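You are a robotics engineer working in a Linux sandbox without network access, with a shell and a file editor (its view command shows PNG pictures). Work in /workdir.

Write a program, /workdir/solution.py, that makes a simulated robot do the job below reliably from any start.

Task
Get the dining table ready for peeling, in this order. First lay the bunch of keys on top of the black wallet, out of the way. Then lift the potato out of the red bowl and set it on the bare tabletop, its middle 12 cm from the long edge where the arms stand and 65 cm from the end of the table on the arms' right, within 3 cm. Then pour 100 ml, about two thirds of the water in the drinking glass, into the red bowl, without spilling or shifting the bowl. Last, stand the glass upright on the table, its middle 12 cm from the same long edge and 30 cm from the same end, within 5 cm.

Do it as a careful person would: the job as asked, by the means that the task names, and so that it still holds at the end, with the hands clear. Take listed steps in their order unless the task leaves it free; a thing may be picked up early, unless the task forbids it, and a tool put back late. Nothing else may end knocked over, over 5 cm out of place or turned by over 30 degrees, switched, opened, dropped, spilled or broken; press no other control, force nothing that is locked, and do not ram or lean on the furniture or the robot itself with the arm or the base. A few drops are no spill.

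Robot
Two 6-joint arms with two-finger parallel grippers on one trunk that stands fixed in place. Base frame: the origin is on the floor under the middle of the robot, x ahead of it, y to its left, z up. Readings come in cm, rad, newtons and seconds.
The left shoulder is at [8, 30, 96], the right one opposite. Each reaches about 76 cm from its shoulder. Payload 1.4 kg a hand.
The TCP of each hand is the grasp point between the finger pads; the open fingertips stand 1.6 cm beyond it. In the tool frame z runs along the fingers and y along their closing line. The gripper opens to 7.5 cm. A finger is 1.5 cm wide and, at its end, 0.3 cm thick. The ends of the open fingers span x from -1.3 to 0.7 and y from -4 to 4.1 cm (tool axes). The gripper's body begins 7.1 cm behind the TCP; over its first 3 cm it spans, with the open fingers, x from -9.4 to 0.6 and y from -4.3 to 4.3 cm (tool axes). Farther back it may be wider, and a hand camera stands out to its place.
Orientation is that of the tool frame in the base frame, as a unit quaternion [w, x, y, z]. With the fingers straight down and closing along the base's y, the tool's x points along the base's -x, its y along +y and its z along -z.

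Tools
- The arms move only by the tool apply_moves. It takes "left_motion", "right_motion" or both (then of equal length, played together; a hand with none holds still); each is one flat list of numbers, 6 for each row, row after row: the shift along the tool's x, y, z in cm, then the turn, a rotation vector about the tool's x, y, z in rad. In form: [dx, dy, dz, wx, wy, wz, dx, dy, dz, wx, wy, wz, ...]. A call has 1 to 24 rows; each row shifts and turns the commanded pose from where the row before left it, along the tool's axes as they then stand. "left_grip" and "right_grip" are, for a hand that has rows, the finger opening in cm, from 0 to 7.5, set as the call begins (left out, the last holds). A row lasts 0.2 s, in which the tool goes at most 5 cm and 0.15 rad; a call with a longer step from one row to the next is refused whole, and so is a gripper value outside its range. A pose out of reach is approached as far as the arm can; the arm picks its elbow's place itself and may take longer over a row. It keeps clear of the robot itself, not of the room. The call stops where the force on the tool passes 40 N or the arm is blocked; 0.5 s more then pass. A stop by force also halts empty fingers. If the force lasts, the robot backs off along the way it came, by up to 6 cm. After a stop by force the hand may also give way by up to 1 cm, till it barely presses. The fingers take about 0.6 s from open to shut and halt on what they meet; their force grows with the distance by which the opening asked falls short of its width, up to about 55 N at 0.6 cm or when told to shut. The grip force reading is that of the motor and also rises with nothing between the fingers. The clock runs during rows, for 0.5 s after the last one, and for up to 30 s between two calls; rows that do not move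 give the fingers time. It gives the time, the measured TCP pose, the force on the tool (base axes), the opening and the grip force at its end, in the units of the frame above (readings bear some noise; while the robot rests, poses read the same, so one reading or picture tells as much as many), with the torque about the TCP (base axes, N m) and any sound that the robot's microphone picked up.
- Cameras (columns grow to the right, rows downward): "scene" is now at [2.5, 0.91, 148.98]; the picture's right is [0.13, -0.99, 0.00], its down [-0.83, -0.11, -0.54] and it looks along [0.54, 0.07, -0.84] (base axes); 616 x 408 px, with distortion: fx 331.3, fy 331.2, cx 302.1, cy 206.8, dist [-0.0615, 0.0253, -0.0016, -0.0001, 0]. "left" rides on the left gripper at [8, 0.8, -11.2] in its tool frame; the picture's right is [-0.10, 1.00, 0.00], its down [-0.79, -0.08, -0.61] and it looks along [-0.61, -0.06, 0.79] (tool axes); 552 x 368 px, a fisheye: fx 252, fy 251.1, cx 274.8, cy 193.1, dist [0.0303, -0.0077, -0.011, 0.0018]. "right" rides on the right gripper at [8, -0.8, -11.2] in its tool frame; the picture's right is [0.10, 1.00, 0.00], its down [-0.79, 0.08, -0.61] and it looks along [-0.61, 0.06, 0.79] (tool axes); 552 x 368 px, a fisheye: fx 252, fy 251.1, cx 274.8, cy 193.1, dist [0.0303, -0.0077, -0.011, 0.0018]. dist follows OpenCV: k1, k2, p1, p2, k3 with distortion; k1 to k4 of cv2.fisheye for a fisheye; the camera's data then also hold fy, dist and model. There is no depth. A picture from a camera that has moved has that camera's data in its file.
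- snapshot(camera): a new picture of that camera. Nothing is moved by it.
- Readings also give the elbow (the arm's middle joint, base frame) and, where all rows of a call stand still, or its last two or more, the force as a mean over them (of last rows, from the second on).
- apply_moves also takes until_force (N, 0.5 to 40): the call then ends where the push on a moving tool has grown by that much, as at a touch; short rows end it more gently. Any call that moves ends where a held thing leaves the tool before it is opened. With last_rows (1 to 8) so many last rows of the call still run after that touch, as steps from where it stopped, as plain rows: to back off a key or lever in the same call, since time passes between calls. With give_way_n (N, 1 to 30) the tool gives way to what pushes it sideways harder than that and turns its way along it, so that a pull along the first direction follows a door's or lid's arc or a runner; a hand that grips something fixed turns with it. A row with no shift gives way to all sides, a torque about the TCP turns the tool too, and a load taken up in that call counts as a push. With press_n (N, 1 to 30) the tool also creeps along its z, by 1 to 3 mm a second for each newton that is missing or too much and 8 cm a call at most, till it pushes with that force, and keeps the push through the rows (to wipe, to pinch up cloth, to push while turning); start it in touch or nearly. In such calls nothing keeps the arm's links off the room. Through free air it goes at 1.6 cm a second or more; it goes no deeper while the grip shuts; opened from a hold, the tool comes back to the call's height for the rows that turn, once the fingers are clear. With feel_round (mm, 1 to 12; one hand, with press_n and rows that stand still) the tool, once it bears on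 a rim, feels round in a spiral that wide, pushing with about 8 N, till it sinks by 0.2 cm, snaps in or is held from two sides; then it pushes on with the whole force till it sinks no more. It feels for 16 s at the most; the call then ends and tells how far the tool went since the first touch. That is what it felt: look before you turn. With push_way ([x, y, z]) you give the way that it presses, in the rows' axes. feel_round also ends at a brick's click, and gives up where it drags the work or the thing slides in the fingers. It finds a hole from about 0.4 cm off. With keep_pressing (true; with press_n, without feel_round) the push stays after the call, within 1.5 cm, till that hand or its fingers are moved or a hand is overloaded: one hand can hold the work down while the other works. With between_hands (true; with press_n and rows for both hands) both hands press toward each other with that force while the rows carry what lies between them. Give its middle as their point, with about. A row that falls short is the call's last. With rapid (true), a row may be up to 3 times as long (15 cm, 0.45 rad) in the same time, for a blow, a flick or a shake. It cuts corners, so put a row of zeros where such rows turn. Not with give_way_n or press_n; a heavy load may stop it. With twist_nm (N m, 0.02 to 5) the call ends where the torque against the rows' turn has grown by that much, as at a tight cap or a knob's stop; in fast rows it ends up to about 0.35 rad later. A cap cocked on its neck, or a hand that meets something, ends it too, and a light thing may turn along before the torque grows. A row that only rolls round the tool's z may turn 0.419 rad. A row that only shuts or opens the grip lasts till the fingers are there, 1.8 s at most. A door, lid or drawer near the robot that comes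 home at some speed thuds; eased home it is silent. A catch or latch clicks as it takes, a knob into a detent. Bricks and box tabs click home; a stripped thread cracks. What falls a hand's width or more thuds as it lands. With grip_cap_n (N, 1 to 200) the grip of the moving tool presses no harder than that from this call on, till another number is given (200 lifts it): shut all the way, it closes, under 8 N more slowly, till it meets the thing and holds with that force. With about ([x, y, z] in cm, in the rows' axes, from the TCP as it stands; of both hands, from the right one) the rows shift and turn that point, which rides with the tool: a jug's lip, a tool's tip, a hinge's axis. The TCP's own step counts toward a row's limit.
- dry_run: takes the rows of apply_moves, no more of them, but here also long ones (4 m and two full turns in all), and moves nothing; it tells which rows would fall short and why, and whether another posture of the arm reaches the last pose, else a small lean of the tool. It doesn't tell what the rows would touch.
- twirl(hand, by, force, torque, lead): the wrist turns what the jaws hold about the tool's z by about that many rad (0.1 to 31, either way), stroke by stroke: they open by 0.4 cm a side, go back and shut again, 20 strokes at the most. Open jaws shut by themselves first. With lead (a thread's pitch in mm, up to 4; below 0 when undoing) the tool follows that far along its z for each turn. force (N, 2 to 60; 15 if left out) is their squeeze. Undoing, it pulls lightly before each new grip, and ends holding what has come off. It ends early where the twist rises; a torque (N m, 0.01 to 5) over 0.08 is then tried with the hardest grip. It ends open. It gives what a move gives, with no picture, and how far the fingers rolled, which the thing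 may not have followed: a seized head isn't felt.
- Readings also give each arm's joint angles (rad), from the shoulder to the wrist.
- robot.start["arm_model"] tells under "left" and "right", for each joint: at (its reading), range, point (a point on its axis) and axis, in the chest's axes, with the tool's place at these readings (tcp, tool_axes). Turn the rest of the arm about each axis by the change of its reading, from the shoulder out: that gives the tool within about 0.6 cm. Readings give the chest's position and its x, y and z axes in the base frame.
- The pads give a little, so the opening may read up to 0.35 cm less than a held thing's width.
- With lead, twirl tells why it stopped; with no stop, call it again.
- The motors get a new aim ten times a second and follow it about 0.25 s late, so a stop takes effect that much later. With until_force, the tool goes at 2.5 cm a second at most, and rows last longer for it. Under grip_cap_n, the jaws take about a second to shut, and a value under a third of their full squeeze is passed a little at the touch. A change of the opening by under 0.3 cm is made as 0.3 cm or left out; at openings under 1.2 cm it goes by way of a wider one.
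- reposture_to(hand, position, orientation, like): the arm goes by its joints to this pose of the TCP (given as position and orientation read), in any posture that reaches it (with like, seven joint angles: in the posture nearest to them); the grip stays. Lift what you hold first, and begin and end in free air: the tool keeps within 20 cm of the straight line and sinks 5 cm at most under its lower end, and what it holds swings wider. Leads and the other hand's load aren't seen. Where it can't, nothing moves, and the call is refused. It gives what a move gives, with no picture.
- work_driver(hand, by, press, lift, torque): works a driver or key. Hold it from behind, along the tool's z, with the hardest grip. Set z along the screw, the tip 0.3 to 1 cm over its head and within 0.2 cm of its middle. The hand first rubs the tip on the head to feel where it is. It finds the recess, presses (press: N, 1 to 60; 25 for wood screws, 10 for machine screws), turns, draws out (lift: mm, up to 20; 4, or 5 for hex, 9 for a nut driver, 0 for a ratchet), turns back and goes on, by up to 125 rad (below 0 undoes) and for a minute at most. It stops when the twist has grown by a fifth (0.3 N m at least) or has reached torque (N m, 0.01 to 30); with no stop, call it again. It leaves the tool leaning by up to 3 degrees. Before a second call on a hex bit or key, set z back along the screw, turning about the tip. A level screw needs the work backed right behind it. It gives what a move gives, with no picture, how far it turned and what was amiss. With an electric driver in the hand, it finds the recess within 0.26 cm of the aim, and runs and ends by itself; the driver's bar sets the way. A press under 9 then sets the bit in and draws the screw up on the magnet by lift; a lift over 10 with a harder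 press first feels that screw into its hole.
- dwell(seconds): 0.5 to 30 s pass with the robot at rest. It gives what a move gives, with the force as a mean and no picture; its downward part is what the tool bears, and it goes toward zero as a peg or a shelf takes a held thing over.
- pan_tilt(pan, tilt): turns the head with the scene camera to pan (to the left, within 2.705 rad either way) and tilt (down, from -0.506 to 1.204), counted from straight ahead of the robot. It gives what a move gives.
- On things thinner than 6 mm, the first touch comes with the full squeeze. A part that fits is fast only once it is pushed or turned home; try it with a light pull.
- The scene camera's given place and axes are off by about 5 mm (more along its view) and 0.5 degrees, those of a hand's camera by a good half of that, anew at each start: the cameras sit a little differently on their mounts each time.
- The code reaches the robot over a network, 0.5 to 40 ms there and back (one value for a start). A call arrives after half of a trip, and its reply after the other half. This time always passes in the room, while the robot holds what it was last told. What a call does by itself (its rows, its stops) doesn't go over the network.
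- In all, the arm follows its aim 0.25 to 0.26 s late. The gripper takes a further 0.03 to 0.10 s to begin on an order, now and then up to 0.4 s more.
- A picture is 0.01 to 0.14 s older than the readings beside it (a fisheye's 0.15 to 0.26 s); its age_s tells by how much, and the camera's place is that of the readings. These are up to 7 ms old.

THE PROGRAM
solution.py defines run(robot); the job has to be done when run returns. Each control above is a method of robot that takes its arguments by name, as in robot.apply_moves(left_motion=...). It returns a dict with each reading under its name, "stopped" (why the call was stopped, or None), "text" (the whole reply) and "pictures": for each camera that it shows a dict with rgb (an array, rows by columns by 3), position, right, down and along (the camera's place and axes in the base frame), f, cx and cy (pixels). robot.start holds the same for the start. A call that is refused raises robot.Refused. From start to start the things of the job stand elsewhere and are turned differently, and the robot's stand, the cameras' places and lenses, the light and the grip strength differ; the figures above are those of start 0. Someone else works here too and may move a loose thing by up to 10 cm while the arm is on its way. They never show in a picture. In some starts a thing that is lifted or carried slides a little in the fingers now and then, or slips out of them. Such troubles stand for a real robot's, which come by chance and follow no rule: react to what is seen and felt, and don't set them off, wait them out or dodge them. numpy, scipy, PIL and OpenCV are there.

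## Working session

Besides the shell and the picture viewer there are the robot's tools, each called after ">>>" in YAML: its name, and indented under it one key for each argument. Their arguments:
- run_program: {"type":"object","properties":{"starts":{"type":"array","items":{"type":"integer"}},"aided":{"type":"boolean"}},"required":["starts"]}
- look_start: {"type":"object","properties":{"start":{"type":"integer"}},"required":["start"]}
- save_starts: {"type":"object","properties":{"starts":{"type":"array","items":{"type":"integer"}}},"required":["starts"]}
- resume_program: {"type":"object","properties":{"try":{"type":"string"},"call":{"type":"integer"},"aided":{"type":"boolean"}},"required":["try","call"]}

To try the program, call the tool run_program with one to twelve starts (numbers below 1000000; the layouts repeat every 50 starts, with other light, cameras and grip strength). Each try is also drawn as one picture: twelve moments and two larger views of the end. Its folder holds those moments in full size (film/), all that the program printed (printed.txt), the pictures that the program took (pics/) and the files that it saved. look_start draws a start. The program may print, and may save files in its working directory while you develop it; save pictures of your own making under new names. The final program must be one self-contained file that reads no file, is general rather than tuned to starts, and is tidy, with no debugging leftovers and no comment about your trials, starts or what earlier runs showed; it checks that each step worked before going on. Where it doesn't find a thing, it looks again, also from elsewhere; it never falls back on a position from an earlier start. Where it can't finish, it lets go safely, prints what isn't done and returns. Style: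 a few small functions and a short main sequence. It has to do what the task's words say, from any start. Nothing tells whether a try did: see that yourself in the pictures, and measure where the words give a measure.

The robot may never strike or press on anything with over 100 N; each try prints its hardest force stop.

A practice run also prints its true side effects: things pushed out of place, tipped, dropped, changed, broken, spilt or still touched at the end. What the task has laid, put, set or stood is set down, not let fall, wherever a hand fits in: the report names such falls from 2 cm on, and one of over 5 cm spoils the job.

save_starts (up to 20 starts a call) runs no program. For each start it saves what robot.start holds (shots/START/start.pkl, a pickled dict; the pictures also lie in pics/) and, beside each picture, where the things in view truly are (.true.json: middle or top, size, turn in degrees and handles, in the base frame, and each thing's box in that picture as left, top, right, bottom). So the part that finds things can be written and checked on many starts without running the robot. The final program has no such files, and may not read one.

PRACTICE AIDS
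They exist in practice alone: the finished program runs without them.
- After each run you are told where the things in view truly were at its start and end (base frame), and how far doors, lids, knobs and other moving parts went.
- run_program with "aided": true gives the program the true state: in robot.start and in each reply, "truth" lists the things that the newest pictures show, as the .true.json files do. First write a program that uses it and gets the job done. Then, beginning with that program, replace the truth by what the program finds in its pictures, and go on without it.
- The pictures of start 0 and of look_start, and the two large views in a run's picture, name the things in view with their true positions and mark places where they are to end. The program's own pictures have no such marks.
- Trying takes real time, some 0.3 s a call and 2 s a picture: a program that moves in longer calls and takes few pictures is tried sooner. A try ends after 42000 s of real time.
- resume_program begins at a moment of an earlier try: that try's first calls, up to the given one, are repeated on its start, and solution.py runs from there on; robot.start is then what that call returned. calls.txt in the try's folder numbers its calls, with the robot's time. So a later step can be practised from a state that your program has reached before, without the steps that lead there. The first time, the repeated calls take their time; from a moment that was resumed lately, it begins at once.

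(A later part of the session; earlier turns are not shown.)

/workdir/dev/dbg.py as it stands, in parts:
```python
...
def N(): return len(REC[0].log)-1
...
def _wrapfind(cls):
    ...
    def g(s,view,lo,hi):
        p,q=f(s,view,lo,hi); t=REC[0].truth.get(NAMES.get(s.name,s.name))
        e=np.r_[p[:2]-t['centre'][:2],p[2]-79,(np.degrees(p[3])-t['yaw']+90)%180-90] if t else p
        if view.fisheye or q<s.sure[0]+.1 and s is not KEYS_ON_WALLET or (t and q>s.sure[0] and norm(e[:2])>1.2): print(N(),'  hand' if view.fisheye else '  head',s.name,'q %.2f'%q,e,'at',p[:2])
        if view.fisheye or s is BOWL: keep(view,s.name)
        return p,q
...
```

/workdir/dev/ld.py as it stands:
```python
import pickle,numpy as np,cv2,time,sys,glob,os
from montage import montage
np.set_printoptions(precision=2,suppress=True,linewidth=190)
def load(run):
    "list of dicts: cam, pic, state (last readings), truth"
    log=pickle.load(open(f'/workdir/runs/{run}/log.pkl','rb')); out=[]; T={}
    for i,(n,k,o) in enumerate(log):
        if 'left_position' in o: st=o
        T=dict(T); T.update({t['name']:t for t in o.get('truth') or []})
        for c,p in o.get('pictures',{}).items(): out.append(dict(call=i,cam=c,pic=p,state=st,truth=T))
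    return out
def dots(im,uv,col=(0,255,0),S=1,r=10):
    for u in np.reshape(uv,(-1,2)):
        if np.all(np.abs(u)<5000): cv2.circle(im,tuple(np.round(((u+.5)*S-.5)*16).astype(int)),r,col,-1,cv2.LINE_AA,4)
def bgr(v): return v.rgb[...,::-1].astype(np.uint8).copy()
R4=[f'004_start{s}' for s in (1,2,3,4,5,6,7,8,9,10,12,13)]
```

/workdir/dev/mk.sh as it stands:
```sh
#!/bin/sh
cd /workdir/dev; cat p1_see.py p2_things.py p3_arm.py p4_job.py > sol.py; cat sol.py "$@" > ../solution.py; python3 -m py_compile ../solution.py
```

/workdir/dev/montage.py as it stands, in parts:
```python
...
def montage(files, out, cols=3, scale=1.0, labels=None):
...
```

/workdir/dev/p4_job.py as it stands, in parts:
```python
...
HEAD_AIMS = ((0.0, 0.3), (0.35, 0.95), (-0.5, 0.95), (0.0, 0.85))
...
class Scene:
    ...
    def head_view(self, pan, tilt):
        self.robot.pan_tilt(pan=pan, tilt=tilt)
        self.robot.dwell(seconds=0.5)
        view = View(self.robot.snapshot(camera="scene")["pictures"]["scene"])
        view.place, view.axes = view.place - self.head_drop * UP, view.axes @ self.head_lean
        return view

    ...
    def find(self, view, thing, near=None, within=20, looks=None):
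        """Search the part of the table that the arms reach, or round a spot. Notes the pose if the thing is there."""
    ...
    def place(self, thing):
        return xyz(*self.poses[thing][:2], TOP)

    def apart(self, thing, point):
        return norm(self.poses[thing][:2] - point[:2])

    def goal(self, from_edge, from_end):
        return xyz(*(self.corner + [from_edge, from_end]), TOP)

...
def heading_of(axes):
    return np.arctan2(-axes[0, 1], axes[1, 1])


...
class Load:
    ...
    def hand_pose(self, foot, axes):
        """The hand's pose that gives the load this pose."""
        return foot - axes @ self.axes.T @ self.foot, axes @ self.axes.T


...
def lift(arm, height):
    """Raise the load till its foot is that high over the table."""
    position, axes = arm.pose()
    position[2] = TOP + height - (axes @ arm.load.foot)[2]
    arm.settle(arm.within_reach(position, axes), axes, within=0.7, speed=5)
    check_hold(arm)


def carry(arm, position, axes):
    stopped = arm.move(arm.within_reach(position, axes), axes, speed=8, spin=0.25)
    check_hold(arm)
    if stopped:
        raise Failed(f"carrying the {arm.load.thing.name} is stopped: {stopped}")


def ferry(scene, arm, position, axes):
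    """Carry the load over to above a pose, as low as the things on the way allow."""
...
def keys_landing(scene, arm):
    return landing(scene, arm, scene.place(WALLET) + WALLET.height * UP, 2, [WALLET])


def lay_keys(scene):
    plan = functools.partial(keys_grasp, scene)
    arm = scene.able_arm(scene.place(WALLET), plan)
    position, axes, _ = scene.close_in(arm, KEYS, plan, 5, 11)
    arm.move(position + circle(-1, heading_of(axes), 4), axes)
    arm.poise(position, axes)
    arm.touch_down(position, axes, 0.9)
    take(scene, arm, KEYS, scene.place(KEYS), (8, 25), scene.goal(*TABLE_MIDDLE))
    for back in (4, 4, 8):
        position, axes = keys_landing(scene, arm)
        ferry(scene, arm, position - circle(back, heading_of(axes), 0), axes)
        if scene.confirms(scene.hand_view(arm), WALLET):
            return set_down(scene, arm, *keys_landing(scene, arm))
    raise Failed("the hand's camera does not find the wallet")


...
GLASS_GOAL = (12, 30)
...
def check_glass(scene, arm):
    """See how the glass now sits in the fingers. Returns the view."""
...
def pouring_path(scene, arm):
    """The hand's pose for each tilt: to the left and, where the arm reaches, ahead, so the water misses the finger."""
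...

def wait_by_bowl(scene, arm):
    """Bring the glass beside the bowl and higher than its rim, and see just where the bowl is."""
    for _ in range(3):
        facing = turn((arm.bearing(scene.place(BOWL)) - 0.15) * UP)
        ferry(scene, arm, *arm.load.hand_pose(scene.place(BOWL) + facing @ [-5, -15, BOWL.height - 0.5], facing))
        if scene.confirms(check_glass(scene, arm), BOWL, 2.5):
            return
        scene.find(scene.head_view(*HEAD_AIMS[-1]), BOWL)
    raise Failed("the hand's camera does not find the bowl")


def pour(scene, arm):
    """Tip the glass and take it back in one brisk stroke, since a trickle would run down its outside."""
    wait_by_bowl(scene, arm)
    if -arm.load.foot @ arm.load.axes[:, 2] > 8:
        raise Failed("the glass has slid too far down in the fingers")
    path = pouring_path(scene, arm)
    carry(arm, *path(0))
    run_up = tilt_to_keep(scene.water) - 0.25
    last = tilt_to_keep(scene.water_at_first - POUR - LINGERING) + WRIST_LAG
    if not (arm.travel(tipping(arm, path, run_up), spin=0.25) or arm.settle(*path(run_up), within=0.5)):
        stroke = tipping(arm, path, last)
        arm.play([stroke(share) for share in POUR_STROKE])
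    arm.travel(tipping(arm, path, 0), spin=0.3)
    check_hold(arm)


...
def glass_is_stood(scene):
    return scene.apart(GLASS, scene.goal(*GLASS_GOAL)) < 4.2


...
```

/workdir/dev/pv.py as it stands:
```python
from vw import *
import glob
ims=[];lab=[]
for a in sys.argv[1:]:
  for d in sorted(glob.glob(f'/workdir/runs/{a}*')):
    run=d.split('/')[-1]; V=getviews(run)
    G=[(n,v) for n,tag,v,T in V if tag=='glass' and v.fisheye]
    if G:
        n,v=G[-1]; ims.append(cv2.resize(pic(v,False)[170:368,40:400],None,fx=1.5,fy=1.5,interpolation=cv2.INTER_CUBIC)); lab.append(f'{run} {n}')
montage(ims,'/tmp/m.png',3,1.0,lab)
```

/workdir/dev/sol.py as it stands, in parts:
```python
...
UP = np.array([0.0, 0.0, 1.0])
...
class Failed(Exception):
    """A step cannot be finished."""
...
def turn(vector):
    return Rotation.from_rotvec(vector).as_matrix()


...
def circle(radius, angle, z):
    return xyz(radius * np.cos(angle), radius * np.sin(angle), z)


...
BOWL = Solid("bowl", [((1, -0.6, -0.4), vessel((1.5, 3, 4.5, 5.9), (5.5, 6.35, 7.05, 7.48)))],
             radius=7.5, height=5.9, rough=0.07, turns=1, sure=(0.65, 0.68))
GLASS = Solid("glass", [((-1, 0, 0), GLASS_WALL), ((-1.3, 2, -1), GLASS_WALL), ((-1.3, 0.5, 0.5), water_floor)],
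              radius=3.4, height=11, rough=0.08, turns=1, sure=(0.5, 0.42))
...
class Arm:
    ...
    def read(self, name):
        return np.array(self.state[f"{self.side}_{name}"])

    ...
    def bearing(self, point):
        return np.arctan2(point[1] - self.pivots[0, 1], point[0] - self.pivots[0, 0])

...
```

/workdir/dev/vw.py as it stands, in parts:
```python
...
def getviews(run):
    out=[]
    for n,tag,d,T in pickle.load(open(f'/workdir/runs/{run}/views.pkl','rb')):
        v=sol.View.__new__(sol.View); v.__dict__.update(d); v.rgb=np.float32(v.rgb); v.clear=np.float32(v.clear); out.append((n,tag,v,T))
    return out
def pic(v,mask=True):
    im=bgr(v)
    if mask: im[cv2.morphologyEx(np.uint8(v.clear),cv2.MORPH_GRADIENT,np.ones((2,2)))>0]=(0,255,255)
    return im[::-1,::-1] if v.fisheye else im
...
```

View /workdir/runs/039_start107/film.png

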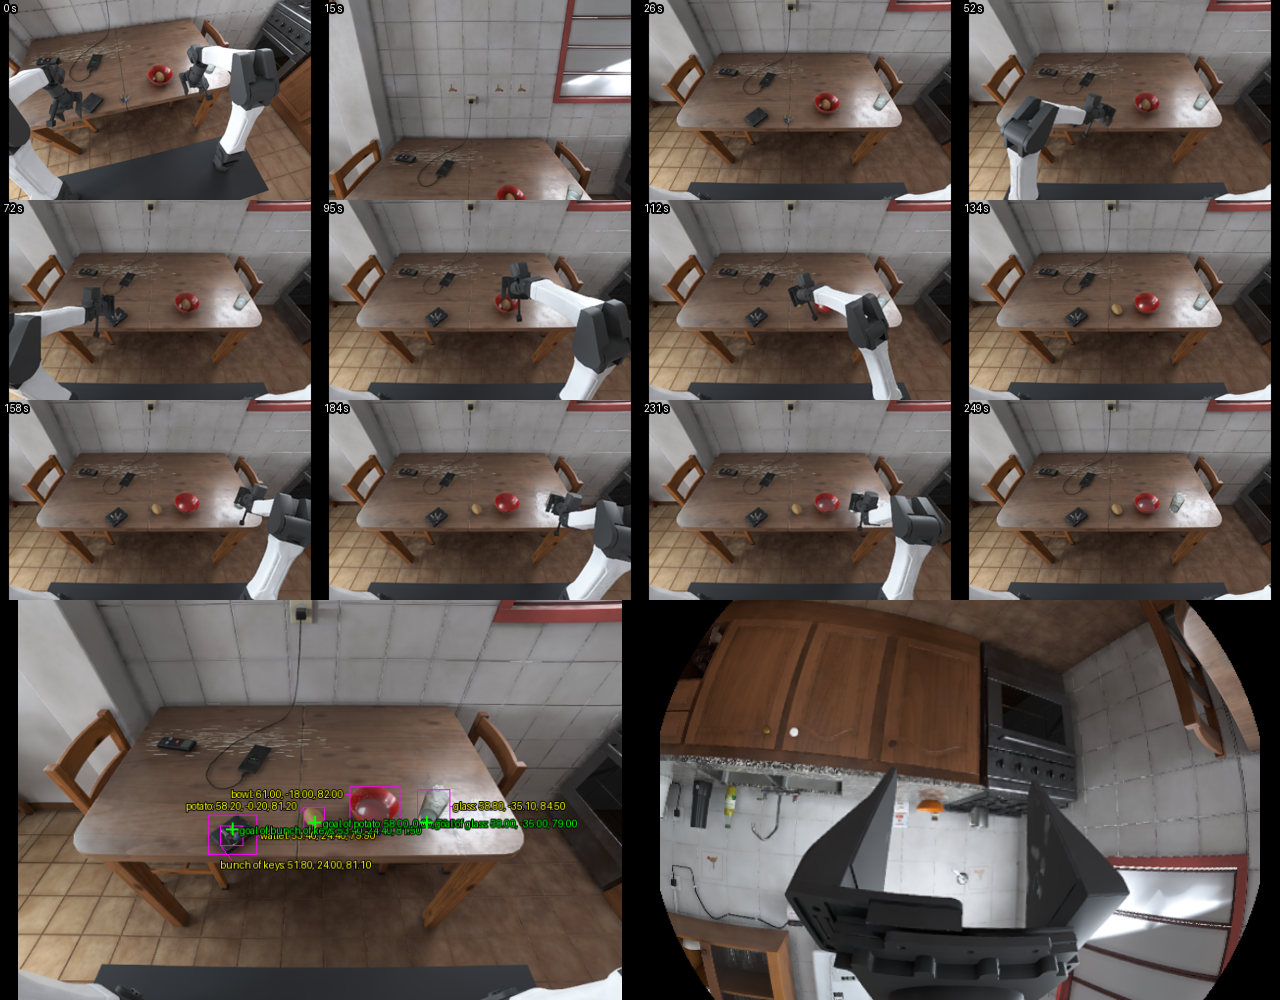

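```bash
cd /workdir/dev; cat vw.py; python - <<'E'
from vw import *
ims=[];lab=[]
for run,tag in (('039_start68','wallet'),('039_start107','wallet'),('039_start102','wallet'),('039_start108','bowl'),('039_start107','bowl')):
    V=[(n,v,T) for n,t,v,T in getviews(run) if t==tag and v.fisheye]
    for n,v,T in (V[1:3] if run=='039_start108' else V[-1:]):
        ims.append(pic(v,True)); lab.append(f'{run} {n}')
montage(ims,'/tmp/m.png',3,1.0,lab)
E
```

```text
from ld import *; import sol
def getviews(run):
    out=[]
    for n,tag,d,T in pickle.load(open(f'/workdir/runs/{run}/views.pkl','rb')):
        v=sol.View.__new__(sol.View); v.__dict__.update(d); v.rgb=np.float32(v.rgb); v.clear=np.float32(v.clear); out.append((n,tag,v,T))
    return out
def pic(v,mask=True):
    im=bgr(v)
    if mask: im[cv2.morphologyEx(np.uint8(v.clear),cv2.MORPH_GRADIENT,np.ones((2,2)))>0]=(0,255,255)
    return im[::-1,::-1] if v.fisheye else im
if __name__=='__main__':
    ims=[];lab=[]
    for a in sys.argv[1:]:
        run,*sel=a.split(':')
        for n,tag,v,T in getviews(run):
            if (str(n) in sel or tag in sel or not sel) and (v.fisheye or str(n) in sel): ims.append(pic(v)); lab.append(f'{run} {n} {tag}')
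    montage(ims,'/tmp/m.png',3 if len(ims)>4 else 2,1.0,lab)
```

View /tmp/m.png

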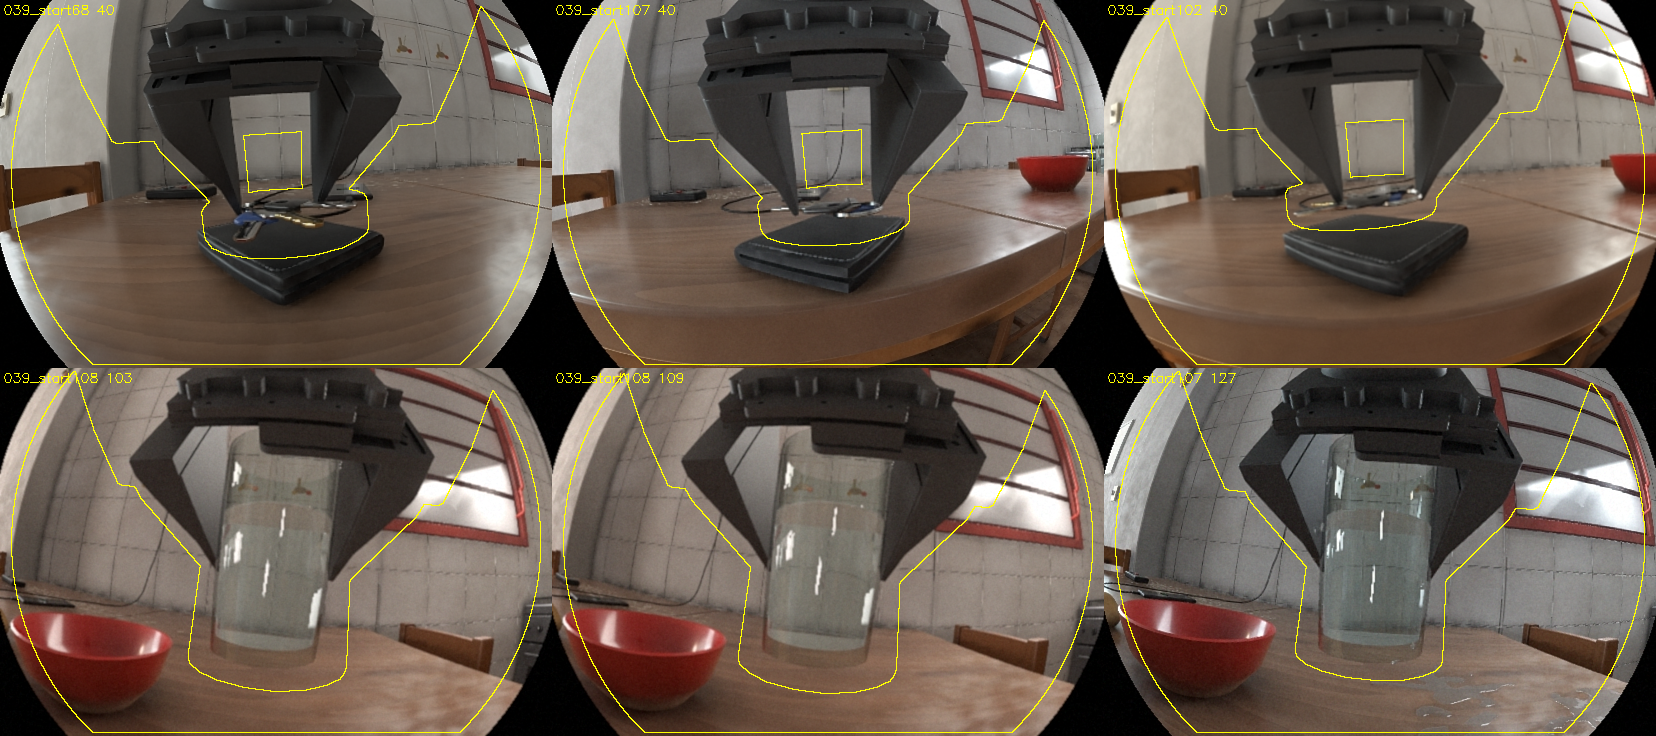

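```bash
cd /workdir/dev; python - <<'E'
s=open('p4_job.py').read()
s=s.replace('''    for back in (4, 4, 8):
        position, axes = keys_landing(scene, arm)
        ferry(scene, arm, position - circle(back, heading_of(axes), 0), axes)
''','''    for back, aside in ((1, -7), (1, -7), (0, 0)):
        position, axes = keys_landing(scene, arm)
        ferry(scene, arm, position + turn(heading_of(axes) * UP) @ [-back, aside, 0], axes)
''')
a=s.index("def wait_by_bowl"); b=s.index("def pour(scene")
s=s[:a]+'''def wait_by_bowl(scene, arm):
    """Bring the glass beside the bowl, low over the table, and make sure that the bowl is still there."""
    scene.find(scene.head_view(*HEAD_AIMS[-1]), BOWL)
    for aim in HEAD_AIMS[:0:-1]:
        bowl = scene.place(BOWL)
        facing = turn((arm.bearing(bowl) - 0.15) * UP)
        ferry(scene, arm, *arm.load.hand_pose(bowl + facing @ [-5, -15, 0], facing))
        views = scene.head_view(*aim), check_glass(scene, arm)
        if any(scene.find(view, BOWL, bowl, 13) for view in views) and scene.apart(BOWL, bowl) < 2.5:
            return
    raise Failed("the bowl is not in sight")


'''+s[b:]
s=s.replace('''    path = pouring_path(scene, arm)
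    carry(arm, *path(0))
''','''    path = pouring_path(scene, arm)
    lift(arm, BOWL.height + 1)
    carry(arm, *path(0))
''')
s=s.replace('''    return scene.apart(GLASS, scene.goal(*GLASS_GOAL)) < 4.2''','''    return GLASS not in scene.fallen and scene.apart(GLASS, scene.goal(*GLASS_GOAL)) < 4.2''')
open('p4_job.py','w').write(s)
d=open('dbg.py').read()
d=d.replace("if view.fisheye or q<s.sure[0]+.1","if view.fisheye or s is BOWL and N()>90 or q<s.sure[0]+.1")
open('dbg.py','w').write(d)
E
./mk.sh dbg.py; python pv.py 039
```

```text
(no output)
```

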